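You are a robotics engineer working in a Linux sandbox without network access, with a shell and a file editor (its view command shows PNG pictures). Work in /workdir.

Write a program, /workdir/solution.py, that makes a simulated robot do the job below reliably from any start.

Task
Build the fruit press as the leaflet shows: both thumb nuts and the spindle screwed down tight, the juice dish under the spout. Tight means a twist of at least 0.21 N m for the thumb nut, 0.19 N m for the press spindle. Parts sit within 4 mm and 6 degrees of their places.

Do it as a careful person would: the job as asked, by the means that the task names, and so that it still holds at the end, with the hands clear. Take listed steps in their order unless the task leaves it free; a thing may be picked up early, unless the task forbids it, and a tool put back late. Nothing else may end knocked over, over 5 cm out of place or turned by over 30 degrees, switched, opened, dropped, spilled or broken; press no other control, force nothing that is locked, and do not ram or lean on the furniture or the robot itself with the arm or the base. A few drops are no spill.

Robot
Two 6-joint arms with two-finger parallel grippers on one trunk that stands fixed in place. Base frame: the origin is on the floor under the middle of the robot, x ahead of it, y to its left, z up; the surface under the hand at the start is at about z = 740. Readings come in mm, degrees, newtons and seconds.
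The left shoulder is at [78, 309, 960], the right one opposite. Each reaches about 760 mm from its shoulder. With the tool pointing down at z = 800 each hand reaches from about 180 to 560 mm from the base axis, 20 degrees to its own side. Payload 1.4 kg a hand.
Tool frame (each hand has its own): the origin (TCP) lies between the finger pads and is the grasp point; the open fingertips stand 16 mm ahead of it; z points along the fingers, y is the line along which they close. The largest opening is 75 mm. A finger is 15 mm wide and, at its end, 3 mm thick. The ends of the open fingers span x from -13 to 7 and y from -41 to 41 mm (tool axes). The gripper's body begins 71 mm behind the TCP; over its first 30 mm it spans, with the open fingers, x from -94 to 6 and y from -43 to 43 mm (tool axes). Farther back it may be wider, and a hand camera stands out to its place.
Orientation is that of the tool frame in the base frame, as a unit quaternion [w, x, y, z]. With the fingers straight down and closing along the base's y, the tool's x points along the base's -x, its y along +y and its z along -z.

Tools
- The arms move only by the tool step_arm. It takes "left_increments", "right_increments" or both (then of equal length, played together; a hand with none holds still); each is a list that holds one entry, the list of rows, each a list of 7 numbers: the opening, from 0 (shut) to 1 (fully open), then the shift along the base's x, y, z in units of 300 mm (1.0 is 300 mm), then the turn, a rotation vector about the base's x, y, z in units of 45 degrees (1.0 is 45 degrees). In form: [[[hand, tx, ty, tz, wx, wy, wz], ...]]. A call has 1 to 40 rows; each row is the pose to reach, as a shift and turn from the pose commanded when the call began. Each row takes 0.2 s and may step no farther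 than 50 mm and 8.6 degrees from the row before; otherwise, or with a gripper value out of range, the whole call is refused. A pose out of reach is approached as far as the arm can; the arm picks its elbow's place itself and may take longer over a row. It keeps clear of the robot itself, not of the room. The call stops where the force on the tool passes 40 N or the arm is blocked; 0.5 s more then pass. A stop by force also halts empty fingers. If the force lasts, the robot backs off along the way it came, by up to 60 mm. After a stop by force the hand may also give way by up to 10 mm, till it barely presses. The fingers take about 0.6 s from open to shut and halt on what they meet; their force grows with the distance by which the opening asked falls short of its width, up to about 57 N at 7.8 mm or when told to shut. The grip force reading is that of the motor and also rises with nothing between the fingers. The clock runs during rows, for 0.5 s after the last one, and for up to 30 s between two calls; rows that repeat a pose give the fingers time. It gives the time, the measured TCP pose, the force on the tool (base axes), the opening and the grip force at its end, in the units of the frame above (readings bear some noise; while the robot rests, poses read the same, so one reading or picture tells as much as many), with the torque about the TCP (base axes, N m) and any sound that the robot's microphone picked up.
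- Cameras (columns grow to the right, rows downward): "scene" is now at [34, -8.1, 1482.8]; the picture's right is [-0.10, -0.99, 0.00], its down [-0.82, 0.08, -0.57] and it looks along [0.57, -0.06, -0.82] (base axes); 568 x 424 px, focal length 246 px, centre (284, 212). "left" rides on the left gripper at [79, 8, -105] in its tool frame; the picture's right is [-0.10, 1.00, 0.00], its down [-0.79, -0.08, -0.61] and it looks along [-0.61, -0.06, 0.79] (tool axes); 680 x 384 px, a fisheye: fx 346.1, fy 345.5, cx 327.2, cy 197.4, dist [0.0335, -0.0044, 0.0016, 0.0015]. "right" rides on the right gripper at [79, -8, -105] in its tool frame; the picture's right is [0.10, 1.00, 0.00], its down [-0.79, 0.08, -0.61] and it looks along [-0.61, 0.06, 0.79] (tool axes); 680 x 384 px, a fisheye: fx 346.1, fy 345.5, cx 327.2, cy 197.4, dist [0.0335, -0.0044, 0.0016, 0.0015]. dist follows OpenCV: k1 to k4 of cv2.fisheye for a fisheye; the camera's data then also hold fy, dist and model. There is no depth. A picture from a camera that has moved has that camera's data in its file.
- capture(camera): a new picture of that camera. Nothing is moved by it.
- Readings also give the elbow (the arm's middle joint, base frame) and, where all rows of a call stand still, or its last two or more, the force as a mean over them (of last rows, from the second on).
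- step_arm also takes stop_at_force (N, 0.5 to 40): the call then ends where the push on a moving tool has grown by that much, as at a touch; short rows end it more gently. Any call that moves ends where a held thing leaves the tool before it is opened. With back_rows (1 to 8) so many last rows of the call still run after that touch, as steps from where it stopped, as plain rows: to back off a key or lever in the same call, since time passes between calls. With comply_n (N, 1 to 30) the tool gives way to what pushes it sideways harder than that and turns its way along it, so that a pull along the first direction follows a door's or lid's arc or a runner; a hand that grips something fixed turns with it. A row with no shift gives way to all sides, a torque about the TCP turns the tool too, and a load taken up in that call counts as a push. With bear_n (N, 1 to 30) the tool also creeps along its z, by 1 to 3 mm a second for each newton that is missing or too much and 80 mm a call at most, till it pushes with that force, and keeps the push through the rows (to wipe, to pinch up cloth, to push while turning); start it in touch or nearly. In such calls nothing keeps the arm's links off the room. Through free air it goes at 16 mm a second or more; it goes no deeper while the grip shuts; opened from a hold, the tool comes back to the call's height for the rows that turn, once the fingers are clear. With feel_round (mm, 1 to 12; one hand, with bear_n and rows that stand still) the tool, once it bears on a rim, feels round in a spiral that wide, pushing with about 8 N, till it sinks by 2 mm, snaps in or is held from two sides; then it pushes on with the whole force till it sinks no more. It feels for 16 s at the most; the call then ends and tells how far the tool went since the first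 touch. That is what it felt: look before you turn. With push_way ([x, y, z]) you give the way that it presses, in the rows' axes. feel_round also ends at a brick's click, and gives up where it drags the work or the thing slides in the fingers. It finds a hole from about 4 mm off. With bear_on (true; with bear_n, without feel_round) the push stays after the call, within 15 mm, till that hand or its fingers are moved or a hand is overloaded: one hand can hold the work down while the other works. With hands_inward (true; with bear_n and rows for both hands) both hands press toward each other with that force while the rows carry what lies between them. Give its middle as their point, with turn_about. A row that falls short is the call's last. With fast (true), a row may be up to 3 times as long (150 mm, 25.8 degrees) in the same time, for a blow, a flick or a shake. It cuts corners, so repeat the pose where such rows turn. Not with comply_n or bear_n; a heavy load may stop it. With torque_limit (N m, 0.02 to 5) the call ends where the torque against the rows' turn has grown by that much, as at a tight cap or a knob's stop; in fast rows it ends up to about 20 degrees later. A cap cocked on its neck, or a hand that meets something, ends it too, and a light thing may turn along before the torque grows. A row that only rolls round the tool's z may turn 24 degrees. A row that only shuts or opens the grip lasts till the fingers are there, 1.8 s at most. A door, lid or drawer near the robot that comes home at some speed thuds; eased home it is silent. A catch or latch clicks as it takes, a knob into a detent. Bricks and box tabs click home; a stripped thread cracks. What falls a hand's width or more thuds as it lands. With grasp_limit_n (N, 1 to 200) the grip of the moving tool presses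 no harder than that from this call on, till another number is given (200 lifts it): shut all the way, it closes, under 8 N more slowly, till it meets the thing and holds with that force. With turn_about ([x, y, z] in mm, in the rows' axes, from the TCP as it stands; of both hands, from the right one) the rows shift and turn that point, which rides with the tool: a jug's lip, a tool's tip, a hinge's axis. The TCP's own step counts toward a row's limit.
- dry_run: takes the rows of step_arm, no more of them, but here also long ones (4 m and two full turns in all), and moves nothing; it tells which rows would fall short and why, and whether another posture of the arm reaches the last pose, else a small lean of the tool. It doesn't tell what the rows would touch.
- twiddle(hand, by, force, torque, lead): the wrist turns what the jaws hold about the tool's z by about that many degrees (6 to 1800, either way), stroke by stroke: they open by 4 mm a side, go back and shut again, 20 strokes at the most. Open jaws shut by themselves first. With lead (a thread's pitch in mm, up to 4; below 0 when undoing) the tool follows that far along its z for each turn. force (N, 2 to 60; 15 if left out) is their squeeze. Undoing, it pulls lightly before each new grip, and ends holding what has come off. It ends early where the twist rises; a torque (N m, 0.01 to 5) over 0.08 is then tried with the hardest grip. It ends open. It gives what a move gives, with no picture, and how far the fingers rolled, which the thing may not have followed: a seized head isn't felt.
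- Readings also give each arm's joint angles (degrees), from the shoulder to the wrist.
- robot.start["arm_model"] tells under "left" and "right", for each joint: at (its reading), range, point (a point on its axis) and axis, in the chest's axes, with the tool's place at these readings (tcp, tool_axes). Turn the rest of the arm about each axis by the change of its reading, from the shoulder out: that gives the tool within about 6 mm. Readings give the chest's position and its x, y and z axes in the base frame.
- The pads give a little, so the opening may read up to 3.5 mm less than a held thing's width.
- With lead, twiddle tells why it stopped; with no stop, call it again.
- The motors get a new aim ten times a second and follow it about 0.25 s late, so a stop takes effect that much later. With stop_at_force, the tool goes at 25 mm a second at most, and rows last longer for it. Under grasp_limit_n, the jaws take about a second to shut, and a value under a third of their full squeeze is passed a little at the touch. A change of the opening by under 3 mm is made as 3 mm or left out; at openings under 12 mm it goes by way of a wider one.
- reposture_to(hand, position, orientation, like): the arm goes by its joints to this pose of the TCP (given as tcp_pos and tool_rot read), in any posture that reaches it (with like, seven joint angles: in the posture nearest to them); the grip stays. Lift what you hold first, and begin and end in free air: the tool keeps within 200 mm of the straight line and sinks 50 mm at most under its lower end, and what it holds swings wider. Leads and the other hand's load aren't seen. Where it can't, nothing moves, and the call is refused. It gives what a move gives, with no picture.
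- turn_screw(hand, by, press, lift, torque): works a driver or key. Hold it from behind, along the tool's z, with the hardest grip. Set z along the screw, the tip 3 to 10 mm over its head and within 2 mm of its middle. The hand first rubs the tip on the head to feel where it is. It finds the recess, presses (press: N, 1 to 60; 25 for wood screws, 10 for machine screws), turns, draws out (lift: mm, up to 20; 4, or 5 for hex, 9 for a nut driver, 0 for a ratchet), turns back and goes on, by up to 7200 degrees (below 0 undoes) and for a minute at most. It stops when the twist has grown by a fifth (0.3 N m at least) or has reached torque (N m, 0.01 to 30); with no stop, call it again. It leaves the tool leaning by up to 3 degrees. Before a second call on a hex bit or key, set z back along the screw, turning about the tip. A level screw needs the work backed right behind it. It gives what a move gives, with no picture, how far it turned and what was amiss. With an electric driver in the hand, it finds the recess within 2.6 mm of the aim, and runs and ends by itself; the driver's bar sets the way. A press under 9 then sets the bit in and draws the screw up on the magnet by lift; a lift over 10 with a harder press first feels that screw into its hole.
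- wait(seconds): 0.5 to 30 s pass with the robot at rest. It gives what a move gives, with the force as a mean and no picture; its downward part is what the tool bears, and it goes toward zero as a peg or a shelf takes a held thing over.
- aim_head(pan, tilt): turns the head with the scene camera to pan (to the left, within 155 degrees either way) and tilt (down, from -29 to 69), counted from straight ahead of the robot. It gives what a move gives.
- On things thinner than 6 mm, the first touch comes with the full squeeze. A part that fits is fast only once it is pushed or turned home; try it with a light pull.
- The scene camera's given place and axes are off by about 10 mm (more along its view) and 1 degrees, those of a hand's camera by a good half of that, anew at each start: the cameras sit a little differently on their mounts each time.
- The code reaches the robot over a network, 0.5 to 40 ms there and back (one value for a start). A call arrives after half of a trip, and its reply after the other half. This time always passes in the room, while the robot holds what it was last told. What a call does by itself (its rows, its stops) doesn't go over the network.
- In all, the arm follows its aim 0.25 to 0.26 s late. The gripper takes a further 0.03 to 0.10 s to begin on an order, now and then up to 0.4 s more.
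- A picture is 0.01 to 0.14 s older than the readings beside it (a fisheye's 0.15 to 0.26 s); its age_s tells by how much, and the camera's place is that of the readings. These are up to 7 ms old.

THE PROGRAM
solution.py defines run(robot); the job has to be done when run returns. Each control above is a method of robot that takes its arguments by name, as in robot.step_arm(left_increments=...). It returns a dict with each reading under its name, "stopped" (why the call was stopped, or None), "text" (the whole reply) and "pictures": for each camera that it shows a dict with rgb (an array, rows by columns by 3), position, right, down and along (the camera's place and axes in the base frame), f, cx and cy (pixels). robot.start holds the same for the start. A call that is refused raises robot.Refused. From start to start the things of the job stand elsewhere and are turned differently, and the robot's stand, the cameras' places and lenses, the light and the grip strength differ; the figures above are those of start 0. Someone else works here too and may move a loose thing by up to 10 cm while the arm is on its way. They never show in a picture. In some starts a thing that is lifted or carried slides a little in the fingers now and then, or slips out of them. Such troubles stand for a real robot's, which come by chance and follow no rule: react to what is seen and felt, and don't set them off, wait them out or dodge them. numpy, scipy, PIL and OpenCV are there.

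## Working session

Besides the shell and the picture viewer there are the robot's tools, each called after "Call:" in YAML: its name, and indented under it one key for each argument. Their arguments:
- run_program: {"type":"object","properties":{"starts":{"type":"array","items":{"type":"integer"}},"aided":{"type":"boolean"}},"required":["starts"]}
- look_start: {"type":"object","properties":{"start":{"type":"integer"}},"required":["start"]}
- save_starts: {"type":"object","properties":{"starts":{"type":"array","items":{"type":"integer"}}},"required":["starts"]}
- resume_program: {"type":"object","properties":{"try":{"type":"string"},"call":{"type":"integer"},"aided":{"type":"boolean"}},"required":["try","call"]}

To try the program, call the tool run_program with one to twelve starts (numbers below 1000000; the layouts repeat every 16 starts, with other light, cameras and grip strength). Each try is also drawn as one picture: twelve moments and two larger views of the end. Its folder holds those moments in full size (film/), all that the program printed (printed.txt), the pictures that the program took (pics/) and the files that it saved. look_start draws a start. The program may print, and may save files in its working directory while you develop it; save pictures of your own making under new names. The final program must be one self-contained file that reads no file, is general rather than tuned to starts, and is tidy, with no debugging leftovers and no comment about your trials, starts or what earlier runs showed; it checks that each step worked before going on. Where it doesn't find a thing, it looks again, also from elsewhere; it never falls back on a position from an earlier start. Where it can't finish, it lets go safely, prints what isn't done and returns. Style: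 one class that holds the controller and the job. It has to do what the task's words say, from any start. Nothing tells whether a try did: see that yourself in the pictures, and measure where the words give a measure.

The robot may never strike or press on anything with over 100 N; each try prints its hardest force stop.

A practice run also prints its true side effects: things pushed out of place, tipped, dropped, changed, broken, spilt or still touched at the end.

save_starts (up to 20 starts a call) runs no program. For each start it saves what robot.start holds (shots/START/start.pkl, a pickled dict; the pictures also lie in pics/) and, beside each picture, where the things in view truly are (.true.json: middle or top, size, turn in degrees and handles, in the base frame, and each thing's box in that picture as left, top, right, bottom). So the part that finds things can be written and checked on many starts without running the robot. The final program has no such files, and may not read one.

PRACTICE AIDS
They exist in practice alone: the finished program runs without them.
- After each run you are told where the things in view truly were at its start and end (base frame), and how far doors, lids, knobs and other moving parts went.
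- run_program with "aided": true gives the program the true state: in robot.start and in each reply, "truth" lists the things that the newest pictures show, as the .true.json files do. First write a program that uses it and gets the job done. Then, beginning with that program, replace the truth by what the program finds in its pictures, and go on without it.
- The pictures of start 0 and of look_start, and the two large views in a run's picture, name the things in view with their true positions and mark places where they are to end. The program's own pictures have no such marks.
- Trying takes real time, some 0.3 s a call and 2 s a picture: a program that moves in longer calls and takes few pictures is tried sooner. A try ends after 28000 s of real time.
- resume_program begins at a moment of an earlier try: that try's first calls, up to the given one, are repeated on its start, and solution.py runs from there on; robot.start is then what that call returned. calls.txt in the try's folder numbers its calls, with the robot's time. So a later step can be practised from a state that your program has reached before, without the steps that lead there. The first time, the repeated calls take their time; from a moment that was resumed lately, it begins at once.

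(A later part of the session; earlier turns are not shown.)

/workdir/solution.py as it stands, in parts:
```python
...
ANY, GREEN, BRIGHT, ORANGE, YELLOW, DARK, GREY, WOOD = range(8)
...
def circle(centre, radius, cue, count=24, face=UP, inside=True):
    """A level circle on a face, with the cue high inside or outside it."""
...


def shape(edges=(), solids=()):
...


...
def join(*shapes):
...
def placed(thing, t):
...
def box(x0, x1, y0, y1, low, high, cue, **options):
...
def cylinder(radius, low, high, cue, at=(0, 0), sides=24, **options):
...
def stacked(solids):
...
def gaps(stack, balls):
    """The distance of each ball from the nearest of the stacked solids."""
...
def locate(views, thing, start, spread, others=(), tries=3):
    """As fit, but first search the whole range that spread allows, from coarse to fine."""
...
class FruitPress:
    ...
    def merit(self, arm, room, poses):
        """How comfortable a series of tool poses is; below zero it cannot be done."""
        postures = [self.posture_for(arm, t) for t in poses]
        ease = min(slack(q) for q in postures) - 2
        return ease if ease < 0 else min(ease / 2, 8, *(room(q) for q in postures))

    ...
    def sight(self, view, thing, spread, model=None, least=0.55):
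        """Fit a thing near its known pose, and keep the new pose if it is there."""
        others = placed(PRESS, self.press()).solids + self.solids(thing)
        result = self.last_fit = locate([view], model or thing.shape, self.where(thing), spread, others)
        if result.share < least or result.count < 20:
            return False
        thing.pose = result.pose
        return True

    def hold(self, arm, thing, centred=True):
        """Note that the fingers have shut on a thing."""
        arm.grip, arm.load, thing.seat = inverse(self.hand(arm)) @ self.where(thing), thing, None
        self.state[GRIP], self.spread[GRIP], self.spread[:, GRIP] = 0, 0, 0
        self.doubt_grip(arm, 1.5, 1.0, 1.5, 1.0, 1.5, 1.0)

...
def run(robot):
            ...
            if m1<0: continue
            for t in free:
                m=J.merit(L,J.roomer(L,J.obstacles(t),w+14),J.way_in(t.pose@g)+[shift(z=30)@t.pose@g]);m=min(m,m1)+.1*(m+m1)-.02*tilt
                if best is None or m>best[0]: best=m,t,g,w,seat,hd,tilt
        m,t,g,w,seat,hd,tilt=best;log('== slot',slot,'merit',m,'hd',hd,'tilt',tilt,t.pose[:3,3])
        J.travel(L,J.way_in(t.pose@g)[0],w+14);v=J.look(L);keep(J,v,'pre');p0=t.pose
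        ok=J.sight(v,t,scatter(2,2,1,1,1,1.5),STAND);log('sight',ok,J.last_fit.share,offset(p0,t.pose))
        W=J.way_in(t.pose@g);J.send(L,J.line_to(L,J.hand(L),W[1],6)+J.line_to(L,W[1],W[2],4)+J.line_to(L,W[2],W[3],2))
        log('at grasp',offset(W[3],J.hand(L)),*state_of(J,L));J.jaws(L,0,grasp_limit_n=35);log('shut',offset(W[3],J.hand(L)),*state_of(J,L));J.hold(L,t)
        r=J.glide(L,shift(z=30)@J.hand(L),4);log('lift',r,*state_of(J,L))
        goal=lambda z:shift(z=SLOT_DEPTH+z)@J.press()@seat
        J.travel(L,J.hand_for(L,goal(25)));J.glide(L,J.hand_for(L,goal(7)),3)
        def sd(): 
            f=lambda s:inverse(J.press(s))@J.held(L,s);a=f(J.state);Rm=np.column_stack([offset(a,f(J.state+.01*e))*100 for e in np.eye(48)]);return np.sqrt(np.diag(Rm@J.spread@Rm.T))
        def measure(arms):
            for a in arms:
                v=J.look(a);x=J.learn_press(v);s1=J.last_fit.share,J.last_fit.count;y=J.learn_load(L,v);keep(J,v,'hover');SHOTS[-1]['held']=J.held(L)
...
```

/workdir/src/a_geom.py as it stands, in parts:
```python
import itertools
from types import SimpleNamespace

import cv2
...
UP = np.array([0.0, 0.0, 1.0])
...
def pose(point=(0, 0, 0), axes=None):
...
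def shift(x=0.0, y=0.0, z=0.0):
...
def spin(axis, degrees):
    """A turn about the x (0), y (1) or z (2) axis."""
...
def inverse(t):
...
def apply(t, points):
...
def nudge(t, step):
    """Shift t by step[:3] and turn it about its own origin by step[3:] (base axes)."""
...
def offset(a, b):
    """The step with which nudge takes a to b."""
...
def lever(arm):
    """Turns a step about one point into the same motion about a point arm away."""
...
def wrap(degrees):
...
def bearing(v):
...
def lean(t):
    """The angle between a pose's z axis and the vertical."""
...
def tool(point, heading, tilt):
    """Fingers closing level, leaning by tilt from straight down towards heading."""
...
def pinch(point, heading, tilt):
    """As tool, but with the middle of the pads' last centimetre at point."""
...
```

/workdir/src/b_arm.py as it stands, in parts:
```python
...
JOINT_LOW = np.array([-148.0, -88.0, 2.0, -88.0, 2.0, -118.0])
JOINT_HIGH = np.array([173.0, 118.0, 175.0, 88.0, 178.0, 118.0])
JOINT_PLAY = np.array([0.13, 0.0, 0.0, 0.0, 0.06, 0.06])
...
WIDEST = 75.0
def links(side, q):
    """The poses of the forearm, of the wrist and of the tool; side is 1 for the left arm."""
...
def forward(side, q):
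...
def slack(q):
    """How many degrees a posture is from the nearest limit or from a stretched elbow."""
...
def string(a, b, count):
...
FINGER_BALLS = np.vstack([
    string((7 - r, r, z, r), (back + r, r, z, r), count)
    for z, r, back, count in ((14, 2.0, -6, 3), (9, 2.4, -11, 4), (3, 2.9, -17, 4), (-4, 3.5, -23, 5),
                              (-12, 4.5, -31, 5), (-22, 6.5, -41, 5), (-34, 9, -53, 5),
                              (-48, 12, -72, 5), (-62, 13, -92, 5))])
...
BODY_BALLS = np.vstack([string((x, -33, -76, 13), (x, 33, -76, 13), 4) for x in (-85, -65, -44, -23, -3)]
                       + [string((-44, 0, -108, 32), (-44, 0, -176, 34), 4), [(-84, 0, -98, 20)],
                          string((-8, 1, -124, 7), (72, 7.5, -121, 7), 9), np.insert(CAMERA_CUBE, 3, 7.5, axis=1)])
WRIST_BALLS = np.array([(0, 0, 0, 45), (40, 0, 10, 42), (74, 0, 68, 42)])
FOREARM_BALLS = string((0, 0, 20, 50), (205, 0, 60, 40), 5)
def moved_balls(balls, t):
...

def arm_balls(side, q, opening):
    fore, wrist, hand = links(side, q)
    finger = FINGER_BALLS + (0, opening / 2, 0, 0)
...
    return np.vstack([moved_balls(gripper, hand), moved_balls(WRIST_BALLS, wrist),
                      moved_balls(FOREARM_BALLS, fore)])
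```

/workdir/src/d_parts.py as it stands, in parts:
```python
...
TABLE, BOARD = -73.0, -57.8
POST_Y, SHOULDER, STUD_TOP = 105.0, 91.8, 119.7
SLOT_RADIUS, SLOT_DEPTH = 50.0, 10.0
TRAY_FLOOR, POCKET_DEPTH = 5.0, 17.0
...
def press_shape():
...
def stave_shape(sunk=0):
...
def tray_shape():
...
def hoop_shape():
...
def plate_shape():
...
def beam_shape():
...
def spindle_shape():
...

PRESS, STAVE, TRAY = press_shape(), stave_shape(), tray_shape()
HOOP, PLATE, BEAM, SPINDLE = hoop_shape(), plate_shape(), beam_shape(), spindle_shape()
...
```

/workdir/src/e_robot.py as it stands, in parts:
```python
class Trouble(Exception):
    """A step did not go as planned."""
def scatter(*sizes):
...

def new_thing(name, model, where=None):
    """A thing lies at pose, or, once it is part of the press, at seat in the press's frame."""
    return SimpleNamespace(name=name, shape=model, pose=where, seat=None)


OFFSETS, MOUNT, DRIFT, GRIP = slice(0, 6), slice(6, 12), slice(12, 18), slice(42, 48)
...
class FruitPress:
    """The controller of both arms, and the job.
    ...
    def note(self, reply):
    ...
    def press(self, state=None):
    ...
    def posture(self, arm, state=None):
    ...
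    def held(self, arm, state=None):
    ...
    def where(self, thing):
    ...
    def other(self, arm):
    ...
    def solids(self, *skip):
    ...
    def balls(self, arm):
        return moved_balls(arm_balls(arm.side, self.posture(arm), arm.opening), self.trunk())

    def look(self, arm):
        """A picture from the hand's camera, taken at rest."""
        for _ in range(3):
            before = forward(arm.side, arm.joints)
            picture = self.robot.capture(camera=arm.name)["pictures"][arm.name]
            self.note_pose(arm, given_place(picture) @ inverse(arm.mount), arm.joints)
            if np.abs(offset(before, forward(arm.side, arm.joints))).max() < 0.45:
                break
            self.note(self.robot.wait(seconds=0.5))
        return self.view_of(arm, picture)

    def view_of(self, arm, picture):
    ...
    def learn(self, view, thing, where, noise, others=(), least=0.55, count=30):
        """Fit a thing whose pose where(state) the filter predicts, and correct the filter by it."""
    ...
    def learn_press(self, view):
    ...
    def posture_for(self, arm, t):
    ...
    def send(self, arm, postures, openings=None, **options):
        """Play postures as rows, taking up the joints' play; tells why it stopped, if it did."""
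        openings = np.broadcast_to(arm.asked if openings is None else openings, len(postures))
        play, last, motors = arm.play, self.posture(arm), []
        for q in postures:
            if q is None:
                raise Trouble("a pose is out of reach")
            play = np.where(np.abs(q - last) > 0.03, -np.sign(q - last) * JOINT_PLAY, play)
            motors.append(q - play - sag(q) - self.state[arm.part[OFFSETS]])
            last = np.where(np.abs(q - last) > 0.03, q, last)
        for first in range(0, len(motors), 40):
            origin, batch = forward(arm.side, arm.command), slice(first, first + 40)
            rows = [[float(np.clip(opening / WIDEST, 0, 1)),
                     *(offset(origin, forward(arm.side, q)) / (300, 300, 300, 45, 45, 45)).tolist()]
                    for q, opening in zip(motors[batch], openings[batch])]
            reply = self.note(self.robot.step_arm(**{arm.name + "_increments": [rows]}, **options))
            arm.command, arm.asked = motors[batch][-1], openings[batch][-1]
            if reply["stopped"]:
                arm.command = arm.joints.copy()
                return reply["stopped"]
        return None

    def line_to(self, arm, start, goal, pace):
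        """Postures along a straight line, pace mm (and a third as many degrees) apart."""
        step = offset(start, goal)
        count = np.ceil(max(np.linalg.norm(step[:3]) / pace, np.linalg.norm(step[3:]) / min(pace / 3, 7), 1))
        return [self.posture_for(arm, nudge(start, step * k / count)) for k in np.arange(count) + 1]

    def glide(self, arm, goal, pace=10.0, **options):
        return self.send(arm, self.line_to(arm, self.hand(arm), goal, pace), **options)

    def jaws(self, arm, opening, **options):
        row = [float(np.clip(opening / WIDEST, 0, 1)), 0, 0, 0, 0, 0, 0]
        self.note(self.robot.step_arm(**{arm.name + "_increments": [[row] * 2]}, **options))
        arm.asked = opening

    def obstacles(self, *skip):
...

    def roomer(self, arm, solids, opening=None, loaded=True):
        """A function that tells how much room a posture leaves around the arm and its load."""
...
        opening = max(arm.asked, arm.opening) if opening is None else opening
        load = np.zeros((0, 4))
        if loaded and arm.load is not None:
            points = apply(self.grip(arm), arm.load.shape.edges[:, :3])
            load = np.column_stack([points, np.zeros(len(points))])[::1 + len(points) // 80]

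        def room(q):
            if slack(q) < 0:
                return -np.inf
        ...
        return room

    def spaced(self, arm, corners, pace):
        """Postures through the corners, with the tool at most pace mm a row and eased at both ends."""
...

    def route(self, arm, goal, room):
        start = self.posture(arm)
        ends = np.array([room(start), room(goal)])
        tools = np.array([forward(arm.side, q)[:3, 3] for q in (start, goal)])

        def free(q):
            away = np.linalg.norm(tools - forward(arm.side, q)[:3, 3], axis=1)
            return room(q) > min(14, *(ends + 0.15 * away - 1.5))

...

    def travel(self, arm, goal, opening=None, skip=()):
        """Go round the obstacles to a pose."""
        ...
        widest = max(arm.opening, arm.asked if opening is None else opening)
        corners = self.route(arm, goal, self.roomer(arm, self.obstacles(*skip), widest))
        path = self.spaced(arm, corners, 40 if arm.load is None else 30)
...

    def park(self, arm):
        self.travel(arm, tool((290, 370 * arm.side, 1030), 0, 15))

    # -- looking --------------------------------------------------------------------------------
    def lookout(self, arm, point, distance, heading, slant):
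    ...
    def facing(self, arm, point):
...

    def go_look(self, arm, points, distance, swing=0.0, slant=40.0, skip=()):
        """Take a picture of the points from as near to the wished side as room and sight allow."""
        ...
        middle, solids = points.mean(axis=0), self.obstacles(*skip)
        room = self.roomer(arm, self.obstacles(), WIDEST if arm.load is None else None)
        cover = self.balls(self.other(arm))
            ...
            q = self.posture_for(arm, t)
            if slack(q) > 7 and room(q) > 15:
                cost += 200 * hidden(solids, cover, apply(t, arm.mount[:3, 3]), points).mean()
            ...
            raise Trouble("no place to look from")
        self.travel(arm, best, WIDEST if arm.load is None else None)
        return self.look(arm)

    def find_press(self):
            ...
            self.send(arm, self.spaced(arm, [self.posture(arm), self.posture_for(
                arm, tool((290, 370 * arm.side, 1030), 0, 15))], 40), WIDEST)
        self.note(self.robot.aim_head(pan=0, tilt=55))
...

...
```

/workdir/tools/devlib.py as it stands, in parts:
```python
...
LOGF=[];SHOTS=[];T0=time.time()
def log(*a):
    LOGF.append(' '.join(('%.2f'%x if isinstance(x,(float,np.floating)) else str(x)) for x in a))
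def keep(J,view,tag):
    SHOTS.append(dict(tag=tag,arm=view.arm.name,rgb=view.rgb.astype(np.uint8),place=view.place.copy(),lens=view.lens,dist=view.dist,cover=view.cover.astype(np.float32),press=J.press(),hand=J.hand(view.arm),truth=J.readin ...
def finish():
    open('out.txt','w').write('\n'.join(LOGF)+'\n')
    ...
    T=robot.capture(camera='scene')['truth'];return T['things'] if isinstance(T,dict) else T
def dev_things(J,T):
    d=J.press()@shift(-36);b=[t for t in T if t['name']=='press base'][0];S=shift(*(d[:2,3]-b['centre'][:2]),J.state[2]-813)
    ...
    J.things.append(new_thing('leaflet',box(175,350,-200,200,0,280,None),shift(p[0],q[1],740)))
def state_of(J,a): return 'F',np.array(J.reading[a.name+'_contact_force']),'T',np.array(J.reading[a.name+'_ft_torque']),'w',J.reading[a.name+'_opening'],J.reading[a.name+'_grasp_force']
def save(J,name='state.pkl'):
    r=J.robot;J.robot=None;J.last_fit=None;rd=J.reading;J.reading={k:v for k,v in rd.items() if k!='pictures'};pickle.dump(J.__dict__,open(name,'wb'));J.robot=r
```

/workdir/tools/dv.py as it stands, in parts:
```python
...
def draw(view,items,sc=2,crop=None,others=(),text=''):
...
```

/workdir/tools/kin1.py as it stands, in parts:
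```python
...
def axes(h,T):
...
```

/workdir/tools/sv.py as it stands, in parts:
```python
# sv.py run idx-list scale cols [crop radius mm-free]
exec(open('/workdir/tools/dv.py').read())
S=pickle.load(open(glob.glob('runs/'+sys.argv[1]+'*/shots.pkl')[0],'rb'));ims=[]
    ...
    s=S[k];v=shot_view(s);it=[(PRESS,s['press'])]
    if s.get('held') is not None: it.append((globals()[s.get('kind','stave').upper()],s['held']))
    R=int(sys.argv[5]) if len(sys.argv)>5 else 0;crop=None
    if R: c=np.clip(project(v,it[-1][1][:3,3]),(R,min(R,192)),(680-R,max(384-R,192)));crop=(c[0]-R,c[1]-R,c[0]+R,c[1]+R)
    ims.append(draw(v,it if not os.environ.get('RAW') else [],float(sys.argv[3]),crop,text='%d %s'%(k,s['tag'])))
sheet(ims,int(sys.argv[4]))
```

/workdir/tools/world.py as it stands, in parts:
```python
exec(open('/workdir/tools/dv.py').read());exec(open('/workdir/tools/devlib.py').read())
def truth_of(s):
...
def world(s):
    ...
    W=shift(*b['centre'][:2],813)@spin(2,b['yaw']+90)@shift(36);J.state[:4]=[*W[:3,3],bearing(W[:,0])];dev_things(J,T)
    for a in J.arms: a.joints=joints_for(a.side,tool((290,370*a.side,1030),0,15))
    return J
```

View /workdir/view/a.png

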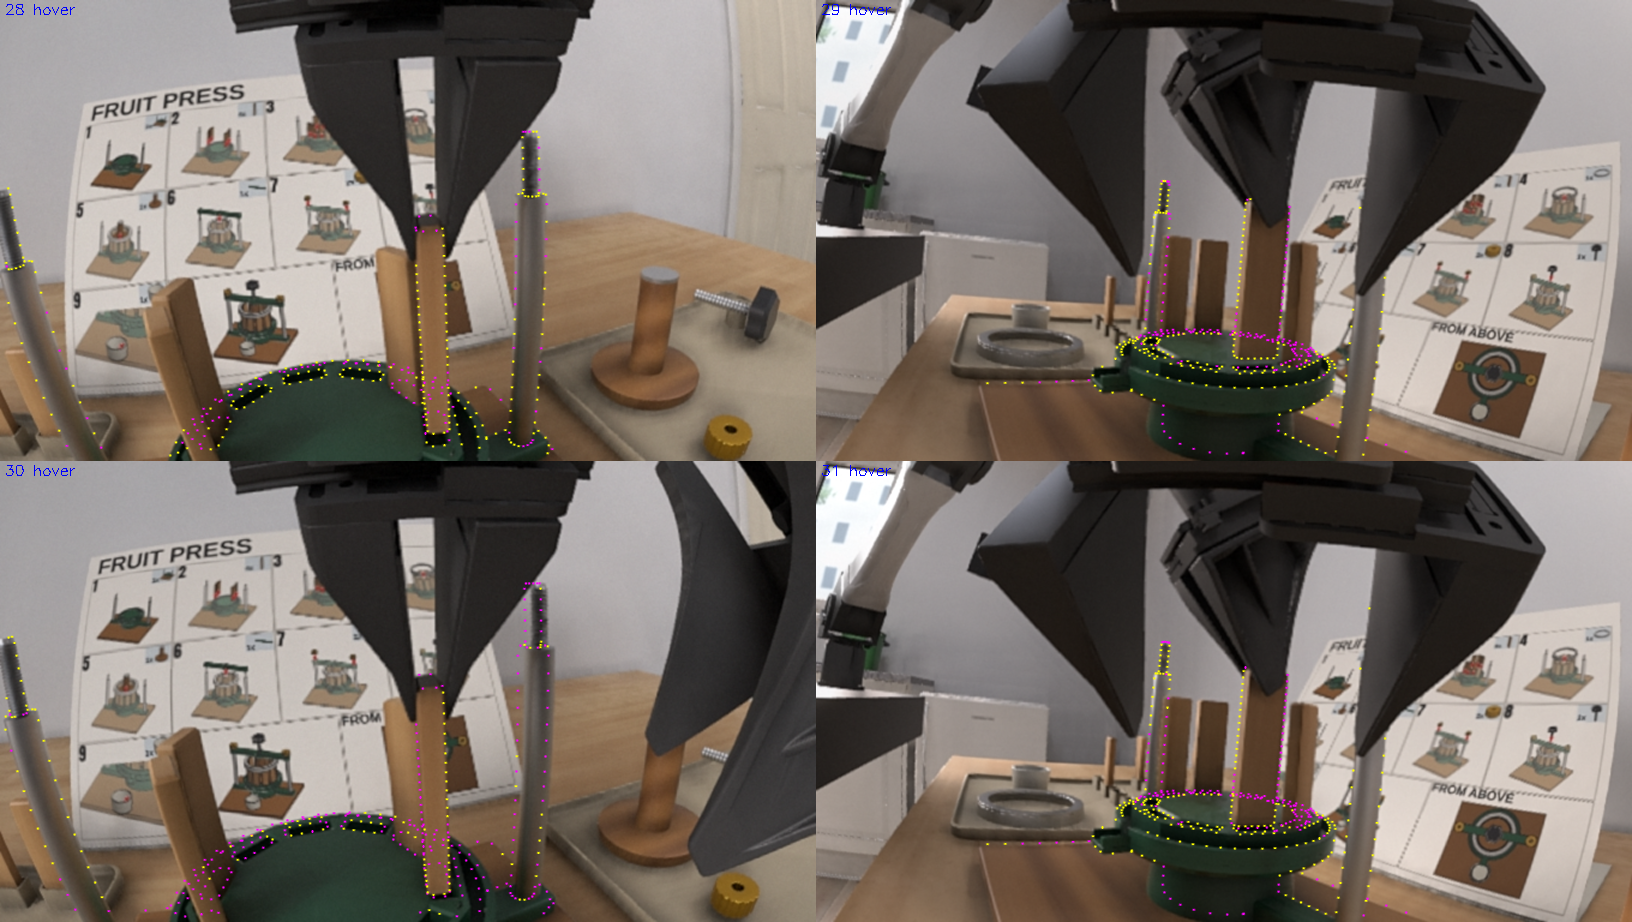

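```bash
cd /workdir && python - <<'E'
p='src/a_geom.py';s=open(p).read()
s=s.replace("import itertools\n","import itertools\nimport time\n");open(p,'w').write(s)

p='src/b_arm.py';s=open(p).read()
s=s.replace("JOINT_HIGH = np.array([173.0, 118.0, 175.0,","JOINT_HIGH = np.array([173.0, 118.0, 155.0,")
a=s.index('def arm_balls')
s=s[:a]+'''def arm_balls(side, q, opening):
    """The balls of the gripper, then those of the wrist and the forearm, then the upper arm's."""
    fore, wrist, hand = links(side, q)
    finger = FINGER_BALLS + (0, opening / 2, 0, 0)
    gripper = np.vstack([finger, finger * (1, -1, 1, 1), BODY_BALLS * (1, side, 1, 1)])
    return (moved_balls(gripper, hand), np.vstack([moved_balls(WRIST_BALLS, wrist), moved_balls(FOREARM_BALLS, fore)]),
            string((65, 300 * side, 940, 60), (*fore[:3, 3], 50), 6))


def apart(a, b):
    return (cdist(a[:, :3], b[:, :3]) - a[:, 3:] - b[:, 3]).min()
'''
open(p,'w').write(s)

p='src/d_parts.py';s=open(p).read()
s=s.replace("SLOT_DEPTH = 50.0, 10.0","SLOT_DEPTH = 50.0, 13.5")
a=s.index('PRESS, STAVE, TRAY =')
s=s[:a]+'''def pinches(width, points, tilts, heading=0):
    """Grips as tool poses in a part's frame, each with the width that the fingers meet."""
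    return [(pinch(apply(spin(2, heading), point), heading, tilt), width) for point in points for tilt in tilts]


def kind(name, model, grips=(), turns=(np.eye(4),), spare=20, squeeze=35):
    """turns leave the part looking the same; spare is how much wider than it the fingers open."""
    return SimpleNamespace(name=name, shape=model, grips=grips, turns=turns, spare=spare, squeeze=squeeze)


ROUND = [spin(2, turn) for turn in range(0, 360, 12)]
HALVES = [np.eye(4), spin(2, 180)]
POCKETS = [shift(x, y, TRAY_FLOOR) for x in (53, 118) for y in range(-100, 101, 50)]
PRESS = press_shape()
SURROUNDINGS = join(box(0, 1200, -900, 900, -200, TABLE, None), box(-300, 165, -700, 700, -200, 85, None))
TRAY = kind("tray", tray_shape())
RACK = kind("tray of staves", join(TRAY.shape, *(placed(box(-8, 8, -15, 15, 0, POCKET_DEPTH - 1, None), pocket)
                                                 for pocket in POCKETS)))
LEAFLET = kind("leaflet", box(0, 175, -200, 200, 0, 280, None))
STAVE = kind("stave", stave_shape(),
             pinches(23, [(0, 0, 82), (0, 0, 85), (-3, 0, 85)], range(0, 91, 10))
             + pinches(9, [(0, 0, 82), (0, 0, 85)], range(-20, 91, 10), 90),
             HALVES + [shift(z=85) @ spin(0, 180) @ half for half in HALVES], spare=14)
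HOOP = kind("hoop", hoop_shape(), pinches(13.5, [(0, 55.7, 15.5)], range(0, 51, 10))
            + pinches(13.5, [(0, -55.7, 15.5)], range(0, 51, 10)), ROUND)
PLATE = kind("pressing plate", plate_shape(), pinches(29, [(0, 0, 83)], range(10, 71, 10)), ROUND)
BEAM = kind("cross beam", beam_shape(), [grip for heading in range(70, 111, 10)
                                         for grip in pinches(36, [(0, 0, 13)], range(0, 51, 10), heading)],
            HALVES, squeeze=200)
NUT = kind("thumb nut", join(cylinder(14.9, 5.7, 18, YELLOW, gap=4), circle(18 * UP, 4.05, DARK, 12),
                             cylinder(8, 0, 5.7, None)), pinches(30, [(0, 0, 14.5)], range(0, 56, 5)), ROUND, spare=16)
SPINDLE = kind("spindle", spindle_shape())
DISH = kind("juice dish", join(cylinder(27.9, 1, 32.5, BRIGHT, taper=0.9, gap=7),
                               circle(32.5 * UP, 24.5, BRIGHT, inside=False)),
            pinches(55, [(0, 0, 24)], range(10, 61, 10)), ROUND, squeeze=20)
'''
open(p,'w').write(s)

p='src/e_robot.py';s=open(p).read()
s=s.replace('''def new_thing(name, model, where=None):''','''def new_thing(sort, where=None):''').replace("SimpleNamespace(name=name, shape=model, pose=where, seat=None)","SimpleNamespace(kind=sort, shape=sort.shape, pose=where, seat=None)")
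s=s.replace("return moved_balls(arm_balls(arm.side, self.posture(arm), arm.opening), self.trunk())","return moved_balls(np.vstack(arm_balls(arm.side, self.posture(arm), arm.opening)), self.trunk())")
s=s.replace('''            before = forward(arm.side, arm.joints)
            picture''','''            before = forward(arm.side, arm.joints)
            time.sleep(0.3)
            picture''').replace(".max() < 0.45:",".max() < 0.35:").replace('''                break
            self.note(self.robot.wait(seconds=0.5))
''','''                break
''')
a=s.index('            reply = self.note(self.robot.step_arm(**{arm.name + "_increments": [rows]}');b=s.index('    def line_to')
s=s[:a]+'''            reply = self.note(self.robot.step_arm(**{arm.name + "_increments": [rows]}, **options))
            arm.command, arm.asked = motors[batch][-1], openings[batch][-1]
            short = np.linalg.norm(offset(forward(arm.side, arm.command), forward(arm.side, arm.joints))[:3])
            if reply["stopped"] or short > 18:
                arm.command = arm.joints.copy()
                return reply["stopped"] or "fell short"
        return None

'''+s[b:]
a=s.index('    def glide');b=s.index('    def jaws')
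s=s[:a]+'''    def glide(self, arm, legs, opening=None, **options):
        """Go along straight legs, each given by its end and its pace."""
        starts = [self.hand(arm)] + [end for end, _ in legs]
        return self.send(arm, [q for start, leg in zip(starts, legs) for q in self.line_to(arm, start, *leg)],
                         opening, **options)

'''+s[b:]
a=s.index('    def roomer');b=s.index('    def spaced')
s=s[:a]+'''    def roomer(self, arm, solids):
        """A function that tells how much room a posture leaves around the arm and its load."""
        planes, others, trunk = stacked(solids), self.balls(self.other(arm)), self.trunk()
        load = np.zeros((0, 4))
        if arm.load is not None:
            points = arm.load.shape.edges[::1 + len(arm.load.shape.edges) // 60, :3]
            load = np.insert(apply(self.grip(arm), np.vstack([points, points * (1, 1, 0)])), 3, 0, axis=1)

        def room(q, opening):
            if slack(q) < 0:
                return -np.inf
            hand, lower, upper = (moved_balls(b, trunk) for b in arm_balls(arm.side, q, opening))
            hand = np.vstack([hand, moved_balls(load, trunk @ forward(arm.side, q))])
            balls = np.vstack([hand, lower])
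            return min((gaps(planes, balls) - 0.15 * balls[:, 3]).min(), apart(balls, others) - 15,
                       apart(hand, upper) - 15)
        return room

'''+s[b:]
s=s.replace("def route(self, arm, goal, room):","def route(self, arm, goal, room, opening):").replace("ends = np.array([room(start), room(goal)])","ends = np.array([room(start, opening), room(goal, opening)])").replace("return room(q) > min(14,","return room(q, opening) > min(14,")
s=s.replace("self.route(arm, goal, self.roomer(arm, self.obstacles(*skip), widest))","self.route(arm, goal, self.roomer(arm, self.obstacles()), widest)").replace("def travel(self, arm, goal, opening=None, skip=()):","def travel(self, arm, goal, opening=None):")
s=s.replace("room = self.roomer(arm, self.obstacles(), WIDEST if arm.load is None else None)","room = self.roomer(arm, self.obstacles())").replace("room(q) > 15:","room(q, WIDEST) > 15:")
s=s.replace('''    def park(self, arm):
        self.travel(arm, tool((290, 370 * arm.side, 1030), 0, 15))''','''    def park(self, arm):
        rest = tool((330, 370 * arm.side, 1030), 0, 20)
        if np.abs(offset(self.hand(arm), rest)).max() > 15:
            self.travel(arm, rest)''').replace("tool((290, 370 * arm.side, 1030), 0, 15))], 40)","tool((330, 370 * arm.side, 1030), 0, 20))], 40)")
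open(p,'w').write(s)
E
cat > src/f_hands.py <<'E'
    # -- taking and placing -----------------------------------------------------------------------
    def merit(self, arm, room, poses, opening):
        """How comfortable a series of tool poses is; below zero it cannot be done."""
        postures = [self.posture_for(arm, t) for t in poses]
        least = min(7, min(slack(q) for q in postures) / 2 - 1.5)
        for q in postures:
            least = least if least < 0 else min(least, room(q, opening))
        return least

    def way_in(self, t):
        """The tool poses by which the hand comes to a grasp at t; the first gives a view of it."""
        return [shift(z=30) @ t @ shift(z=-30), shift(z=22) @ t @ shift(z=-10), shift(z=10) @ t, t]

    def at_seat(self, seat, way):
        """The pose of a part that is a step of way (in the press's axes) short of its seat."""
        return self.press() @ shift(*way) @ seat

    def plan(self, things, seat, path):
        """Choose the arm, the thing and the grip that leave the most room at both ends."""
        sort, best = things[0].kind, None
        upright = [turn for turn in sort.turns if turn[2, 2] > 0]
        for arm in self.arms:
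            at_press = self.roomer(arm, self.obstacles(*things))
            rooms = [self.roomer(arm, self.obstacles(thing)) for thing in things]
            for rank, (grip, width) in enumerate(sort.grips):
                ends = [self.merit(arm, at_press, [self.at_seat(seat @ turn, way) @ grip for way in path[::-1]],
                                   width + 5) for turn in upright]
                placing = max(ends)
                for thing, room, turn in [(t, r, u) for t, r in zip(things, rooms) for u in sort.turns] * int(placing > 0):
                    grasp = self.where(thing) @ turn @ grip
                    taking = self.merit(arm, room, [*self.way_in(grasp)[::-1], shift(z=30) @ grasp], width + sort.spare)
                    score = (min(taking, placing) + 0.15 * (taking + placing) - 0.01 * rank
                             - 0.01 * abs(lean(grip) - 150) + 3 * (lean(thing.pose) > 30))
                    if taking > 0 and (best is None or score > best.score):
                        best = SimpleNamespace(arm=arm, thing=thing, turn=turn, grip=grip, width=width, score=score,
                                               seat=seat @ upright[int(np.argmax(ends))], merits=(taking, placing))
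        return best

    def sight(self, view, thing, spread, model=None, least=0.55):
        """Fit a thing near its known pose, and keep the new pose if it is there."""
        others = placed(PRESS, self.press()).solids + self.solids(thing)
        result = self.last_fit = locate([view], model or thing.shape, self.where(thing), spread, others)
        if result.share < least or result.count < 20:
            return False
        thing.pose = result.pose
        return True

    def hold(self, arm, thing):
        """Note that the fingers have shut on a thing."""
        arm.grip, arm.load, thing.seat = inverse(self.hand(arm)) @ self.where(thing), thing, None
        self.state[GRIP], self.spread[GRIP], self.spread[:, GRIP] = 0, 0, 0
        self.doubt_grip(arm, 1.5, 1.2, 1.5, 1.0, 1.5, 1.0)

    def doubt_grip(self, arm, *sizes):
        carry = lever(self.grip(arm)[:3, 3])
        self.spread[GRIP, GRIP] += carry @ scatter(*sizes) @ carry.T

    def take(self, plan):
        """Grasp a thing as planned and lift it."""
        arm, thing, sort = plan.arm, plan.thing, plan.thing.kind
        thing.pose = self.where(thing) @ plan.turn
        self.park(self.other(arm))
        self.travel(arm, self.way_in(thing.pose @ plan.grip)[0], min(plan.width + sort.spare, WIDEST))
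        view = self.look(arm)
        before = thing.pose
        found = self.sight(view, thing, scatter(4, 4, 1, .7, .7, 2), stave_shape(POCKET_DEPTH) if sort is STAVE else None)
        log("sight", sort.name, found, self.last_fit.share, offset(before, thing.pose)); keep(self, view, "pre", thing)
        if not found:
            raise Trouble("the %s is not where it was" % sort.name)
        way = self.way_in(shift(z=-1.2) @ thing.pose @ plan.grip)
        if self.glide(arm, list(zip(way[1:], (6, 4, 2))), stop_at_force=18):
            raise Trouble("the hand met something on its way to the %s" % sort.name)
        log("at grasp", offset(way[3], self.hand(arm)))
        self.jaws(arm, 0, grasp_limit_n=sort.squeeze)
        log("shut", offset(way[3], self.hand(arm)), *state_of(self, arm))
        if not -4.5 < arm.opening - plan.width < 2.5:
            raise Trouble("the fingers missed the %s" % sort.name)
        self.hold(arm, thing)
        if self.glide(arm, [(shift(z=32) @ self.hand(arm), 4)]):
            raise Trouble("the %s did not come up" % sort.name)
        log("lifted", *state_of(self, arm))

    def measure(self, arm, cameras):
        """Find the held thing and the press in the same pictures."""
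        found = False
        for camera in cameras:
            view = self.look(camera)
            a = self.learn_press(view); s1 = self.last_fit.share, self.last_fit.count
            others = placed(PRESS, self.press()).solids + self.solids(arm.load)
            b = self.learn(view, arm.load.shape, lambda state: self.held(arm, state),
                           scatter(.15, .15, .4, .15, .15, .3), others, least=0.5, count=18)
            found |= b
            log(" see", camera.name, a, *s1, b, self.last_fit.share, self.last_fit.count, "grip", self.state[GRIP]); keep(self, view, "hover", arm.load)
        return found

    def hand_at(self, arm, seat, way):
        return self.at_seat(seat, way) @ inverse(self.grip(arm))

    def astray(self, arm, seat):
        """How far the held thing is from its seat, in the press's axes."""
        return offset(seat, inverse(self.press()) @ self.held(arm))

    def line_up(self, arm, seat, path, marks):
        """Carry the held thing to the start of its path and measure it there from two sides."""
        helper = self.other(arm)
        self.travel(arm, shift(z=18) @ self.hand_at(arm, seat, path[0]))
        self.doubt_grip(arm, 1.5, .3, 1.5, .5, 2.5, .5)
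        self.measure(arm, [arm])
        self.glide(arm, [(self.hand_at(arm, seat, path[0]), 3)])
        heading = bearing(-self.hand(arm)[:3, 0] + self.hand(arm)[:3, 2])
        swing = wrap(2 * (heading + 90 - self.facing(helper, self.state))) / 2
        self.go_look(helper, apply(self.at_seat(seat, path[0]), marks), 230, np.clip(swing, -40, 40), 50, move_only=True)
        self.measure(arm, [arm, helper])
        log("lined up", self.astray(arm, seat))

    def lower(self, arm, seat, path, beyond=2.0):
        """Bring the held thing along its path; tells how far from the path's end it came to rest."""
        start = nudge(self.hand_at(arm, seat, path[0]), (2, 2, 3, 0, 0, 0))
        ways = [*path[:-1], np.subtract(path[-1], beyond * UP)]
        stopped = self.glide(arm, [(start, 4)] + [(self.hand_at(arm, seat, way), 1.6 if k < 2 else 3)
                                                  for k, way in enumerate(ways)], stop_at_force=14)
        log("lowered", stopped, self.astray(arm, seat), *state_of(self, arm))
        return self.astray(arm, seat)[:3] - path[-1]

    def let_go(self, arm, seat):
        """Open the fingers a little and draw them away."""
        thing = arm.load
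        self.jaws(arm, arm.opening + (6 if thing.kind is STAVE else 10))
        thing.pose, thing.seat, arm.load = self.press() @ seat, seat, None
        self.glide(arm, list(zip(self.way_in(self.hand(arm))[2::-1], (3, 5, 8))))

    def inspect(self, thing, cameras):
        """How far a thing lies from its seat, in the press's axes, or None if it is not seen there."""
        views = [self.look(camera) for camera in cameras]
        for view in views:
            self.learn_press(view)
        model = stave_shape(SLOT_DEPTH) if thing.kind is STAVE else thing.shape
        spread = scatter(.3, .3, 3, 1.5, 1.5, 1) if thing.kind is STAVE else scatter(1.5, 1.5, 3, 2, 2, 1)
        result = locate(views, model, self.where(thing), spread, placed(PRESS, self.press()).solids + self.solids(thing))
        miss = offset(thing.seat, inverse(self.press()) @ result.pose)
        log("inspect", result.share, result.count, miss)
        for view in views: keep(self, view, "after", SimpleNamespace(kind=thing.kind, pose=result.pose, seat=None))
        return miss if result.share > 0.5 else None
E
python - <<'E'
p='/workdir/src/e_robot.py';s=open(p).read()
s=s.replace("swing=0.0, slant=40.0, skip=()):","swing=0.0, slant=40.0, skip=(), move_only=False):").replace('''        self.travel(arm, best, WIDEST if arm.load is None else None)
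        return self.look(arm)''','''        self.travel(arm, best, WIDEST if arm.load is None else None)
        return None if move_only else self.look(arm)''')
open(p,'w').write(s)
p='/workdir/tools/devlib.py';s=open(p).read()
a=s.index('def keep');b=s.index('def finish')
s=s[:a]+'''def keep(J,view,tag,thing=None):
    SHOTS.append(dict(tag=tag,arm=view.arm.name,rgb=view.rgb.astype(np.uint8),place=view.place.copy(),lens=view.lens,dist=view.dist,cover=view.cover.astype(np.float32),press=J.press(),hand=J.hand(view.arm),
        kind=thing and thing.kind.name,held=thing and J.where(thing),things=[(t.kind.name,J.where(t)) for t in J.things if t is not thing and t.pose is not None]));LOGF[-1:]=[''.join(LOGF[-1:])+' #%d'%(len(SHOTS)-1)]
'''+s[b:]
a=s.index('def dev_things');b=s.index('def state_of')
s=s[:a]+'''KINDS={k.name:k for k in (STAVE,HOOP,PLATE,BEAM,DISH,NUT,SPINDLE,RACK,TRAY,LEAFLET)}
def dev_things(J,T):
    d=J.press()@shift(-36);b=[t for t in T if t['name']=='press base'][0];S=shift(*(d[:2,3]-b['centre'][:2]),J.state[2]-813)
    M={'beech stave':STAVE,'steel hoop':HOOP,'pressing plate':PLATE,'cross beam':BEAM,'juice dish':DISH,'thumb nut':NUT};J.things=[]
    for t in T:
        if t['name'] in M: J.things.append(new_thing(M[t['name']],S@shift(*t['centre'][:2],t['foot_top_z'][0])@spin(2,t['yaw']+90)))
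    st=[t for t in J.things if t.kind is STAVE];c=np.mean([t.pose[:3,3] for t in st],0)
    J.things.append(new_thing(RACK,pose(c,st[0].pose[:3,:3])@shift(-85.5,0,-5)))
    p=J.things[-1].pose[:3,3];q=J.press()[:3,3]
    J.things.append(new_thing(LEAFLET,shift(p[0]+175,q[1],740)))
def of(J,k): return [t for t in J.things if t.kind is k]
'''+s[b:]
a=s.index('def save')
s=s[:a]+'''class Counter:
    def __init__(s,r): s.r=r;s.n=0;s.start=r.start;s.Refused=r.Refused
    def __getattr__(s,k):
        def f(**a): s.n+=1;return getattr(s.r,k)(**a)
        return f
CHECKS={}
def check(J,name):
    "checkpoint for resume"
    A=[{**a.__dict__,'load':None if a.load is None else [t is a.load for t in J.things].index(True)} for a in J.arms]
    CHECKS[name]=dict(n=J.robot.n,state=J.state.copy(),spread=J.spread.copy(),arms=pickle.loads(pickle.dumps(A)),things=[({**t.__dict__,'kind':t.kind.name,'shape':None}) for t in J.things])
    log('CHECK',name,'call',J.robot.n,'t',J.reading['time']);pickle.dump(CHECKS,open('checks.pkl','wb'))
def restore(robot):
    import base64,zlib
    C=pickle.loads(zlib.decompress(base64.b64decode(SAVED)));J=FruitPress.__new__(FruitPress);J.robot=Counter(robot);J.robot.n=C['n'];J.state,J.spread=C['state'],C['spread']
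    J.things=[SimpleNamespace(**{**t,'kind':KINDS[t['kind']],'shape':KINDS[t['kind']].shape}) for t in C['things']]
    J.left,J.right=J.arms=[SimpleNamespace(**{**a,'load':None if a['load'] is None else J.things[a['load']]}) for a in C['arms']];J.note(J.robot.wait(seconds=.5));return J
'''
open(p,'w').write(s)
open('/workdir/tools/mk.py','w').write('''# mk.py [dev_script [run checkpoint]] : solution.py = src parts + tools/devlib.py + dev script ; no arg = final
import sys,glob,pickle,base64,zlib,os
s=''.join(open(f).read().rstrip('\\n')+('\\n\\n' if os.path.basename(f)[0]>='e' else '\\n\\n\\n') for f in sorted(glob.glob('/workdir/src/[a-y]_*.py')))
if len(sys.argv)>1:
    s+='\\n'+open('/workdir/tools/devlib.py').read()+'\\n'+open(sys.argv[1]).read()
    if len(sys.argv)>2:
        d=glob.glob('/workdir/runs/'+sys.argv[2]+'*')[0];C=pickle.load(open(d+'/checks.pkl','rb'))[sys.argv[3]];print('resume',os.path.basename(d),'call',C['n'])
        s+='\\nSAVED=%r\\n'%base64.b64encode(zlib.compress(pickle.dumps(C)))
else: s=s.rstrip('\\n')+'\\n\\n\\n'+open('/workdir/src/z_run.py').read()
open('/workdir/solution.py','w').write(s);compile(s,'solution.py','exec');print(s.count('\\n'),'lines')
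''')
p='/workdir/tools/world.py';s=open(p).read();s=s.replace("tool((290,370*a.side,1030),0,15)","tool((330,370*a.side,1030),0,20)");open(p,'w').write(s)
p='/workdir/tools/sv.py';s=open(p).read()
s=s.replace("exec(open('/workdir/tools/dv.py').read())","exec(open('/workdir/tools/world.py').read())").replace("globals()[s.get('kind','stave').upper()]","KINDS[s['kind']].shape")
s=s.replace("ims.append(draw(v,it if not os.environ.get('RAW') else [],float(sys.argv[3]),crop,","oth=[x for n,t in s['things'] for x in placed(KINDS[n].shape,t).solids]\n    ims.append(draw(v,it if not os.environ.get('RAW') else [],float(sys.argv[3]),crop,oth,")
open(p,'w').write(s)
E
cat > /tmp/t.py <<'E'
exec(open('/workdir/tools/world.py').read())
def desc(J,p):
    if p is None: return 'NONE'
    t=J.press()@p.seat@p.grip
    return '%s%s t%.0f z%.0f m%.1f/%.1f'%(p.arm.name[0].upper(),'' if p.thing.kind is not STAVE else 'nw'[p.width<20],180-lean(p.grip),apply(p.grip,(0,0,8))[2],*p.merits)
for s in eval(sys.argv[1]):
  J=world(s);t0=time.time();print('L%d'%s,J.state[[0,1,3]].round(),end=' ')
  for slot in(288,252,72,108,144,216,36,180,0,324):
    p=J.plan([t for t in of(J,STAVE) if t.seat is None],spin(2,slot)@shift(50,0,-SLOT_DEPTH),[(0,0,22),(0,0,8)]);print('%d:'%slot,desc(J,p),end='; ')
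    if p: p.thing.seat=p.seat
  for k,seat,path in ((HOOP,shift(z=59.5),[(0,0,20),(0,0,6)]),(PLATE,np.eye(4),[(0,0,83),(0,0,40),(0,0,0)]),(BEAM,shift(z=SHOULDER),[(0,0,36),(0,0,0)]),(NUT,shift(0,105,118),[(0,0,10),(0,0,0)]),(DISH,shift(-95,0,BOARD),[(-42,0,12),(-38,0,3),(0,0,3),(0,0,0)])):
    if not of(J,k): continue
    p=J.plan(of(J,k),seat,path);print('\n   ' if k is HOOP else '',k.name,desc(J,p),end=';');of(J,k)[0].seat=seat
  print(' %.0fs'%(time.time()-t0))
E
timeout 550 python /tmp/t.py "[0,2,4,5,6,12]"
```

```text
L0 [516. -47.   1.] 288: Ln t50 z82 m7.0/3.1; 252: Lw t40 z82 m7.0/6.2; 72: Lw t40 z82 m7.0/7.0; 108: Lw t40 z82 m6.0/6.2; 144: Ln t30 z85 m7.0/2.9; 216: Lw t30 z82 m4.9/6.1; 36: Lw t40 z82 m2.1/6.2; 180: Ln t30 z85 m7.0/2.9; 0: Ln t70 z85 m7.0/1.8; 324: Ln t40 z85 m7.0/1.9; 
    hoop L t40 z16 m5.5/1.1; pressing plate R t30 z83 m7.0/7.0; cross beam R t40 z13 m7.0/6.2; thumb nut L t25 z14 m4.6/6.3; juice dish L t50 z24 m7.0/7.0; 7s
L2 [543.  19.  -2.] 288: Ln t50 z82 m7.0/3.1; 252: Lw t40 z82 m7.0/6.2; 72: Lw t30 z82 m7.0/7.0; 108: Lw t40 z82 m7.0/6.2; 144: Ln t30 z85 m7.0/2.9; 216: Lw t30 z82 m5.6/6.1; 36: Ln t70 z85 m7.0/1.8; 180: Lw t30 z82 m4.8/6.1; 0: Ln t40 z85 m7.0/1.9; 324: Ln t40 z85 m7.0/1.9; 
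    hoop L t40 z16 m5.5/1.1; pressing plate R t50 z83 m7.0/7.0; cross beam R t50 z13 m7.0/6.3; thumb nut L t30 z14 m7.0/7.0; juice dish L t50 z24 m7.0/7.0; 6s
L4 [443. -85.   6.] 288: Rw t40 z82 m7.0/7.0; 252: Lw t40 z82 m7.0/6.2; 72: Lw t30 z82 m7.0/7.0; 108: Lw t30 z85 m7.0/6.4; 144: Lw t40 z82 m7.0/6.2; 216: Lw t30 z85 m7.0/6.4; 36: Lw t30 z85 m7.0/7.0; 180: Lw t40 z82 m6.9/6.2; 0: Lw t40 z82 m3.4/5.8; 324: Ln t40 z85 m7.0/1.9; 
    hoop R t0 z16 m7.0/1.6; pressing plate R t30 z83 m7.0/7.0; cross beam R t20 z13 m6.6/6.7; thumb nut R t30 z14 m7.0/7.0; juice dish NONE; 9s
L5 [ 438. -129.  -91.] 288: Lw t30 z82 m7.0/7.0; 252: Rw t40 z82 m7.0/6.2; 72: Ln t50 z82 m7.0/7.0; 108: Lw t70 z85 m7.0/7.0; 144: Rw t70 z85 m7.0/7.0; 216: Ln t30 z85 m7.0/2.9; 36: Rw t60 z85 m7.0/6.6; 180: Lw t30 z85 m7.0/6.2; 0: Lw t70 z85 m7.0/7.0; 324: Lw t40 z82 m7.0/6.2; 
    hoop R t0 z16 m7.0/1.6; pressing plate R t30 z83 m7.0/7.0; cross beam R t20 z13 m6.6/6.7; thumb nut R t40 z14 m2.4/5.4; juice dish L t40 z24 m6.1/5.2; 7s
L6 [503.  28.  84.] 288: Ln t40 z82 m7.0/6.7; 252: Ln t30 z85 m7.0/2.2; 72: Ln t20 z82 m7.0/7.0; 108: Lw t30 z85 m7.0/7.0; 144: Lw t20 z82 m6.9/6.7; 216: Lw t60 z82 m3.3/6.0; 36: Lw t20 z82 m6.3/6.7; 180: Lw t30 z82 m4.2/6.1; 0: Ln t40 z85 m7.0/2.7; 324: Ln t70 z85 m7.0/1.8; 
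    hoop L t0 z16 m7.0/1.6; pressing plate R t40 z83 m7.0/7.0; cross beam L t50 z13 m6.9/6.3; thumb nut L t50 z14 m4.5/7.0; juice dish NONE; 7s
L12 [507.   7.   4.] 288: Ln t40 z82 m7.0/6.7; 252: Lw t30 z85 m7.0/6.4; 72: Lw t30 z82 m7.0/7.0; 108: Lw t20 z85 m7.0/6.8; 144: Ln t30 z85 m7.0/2.9; 216: Lw t30 z82 m5.2/6.1; 36: Lw t30 z82 m4.6/6.4; 180: Ln t30 z85 m7.0/2.9; 0: Ln t40 z85 m7.0/1.9; 324: Ln t40 z85 m7.0/1.9; 
    hoop L t0 z16 m7.0/1.6; pressing plate R t40 z83 m7.0/7.0; cross beam R t50 z13 m6.8/6.3; thumb nut L t40 z14 m7.0/7.0; juice dish L t50 z24 m7.0/7.0; 6s
```

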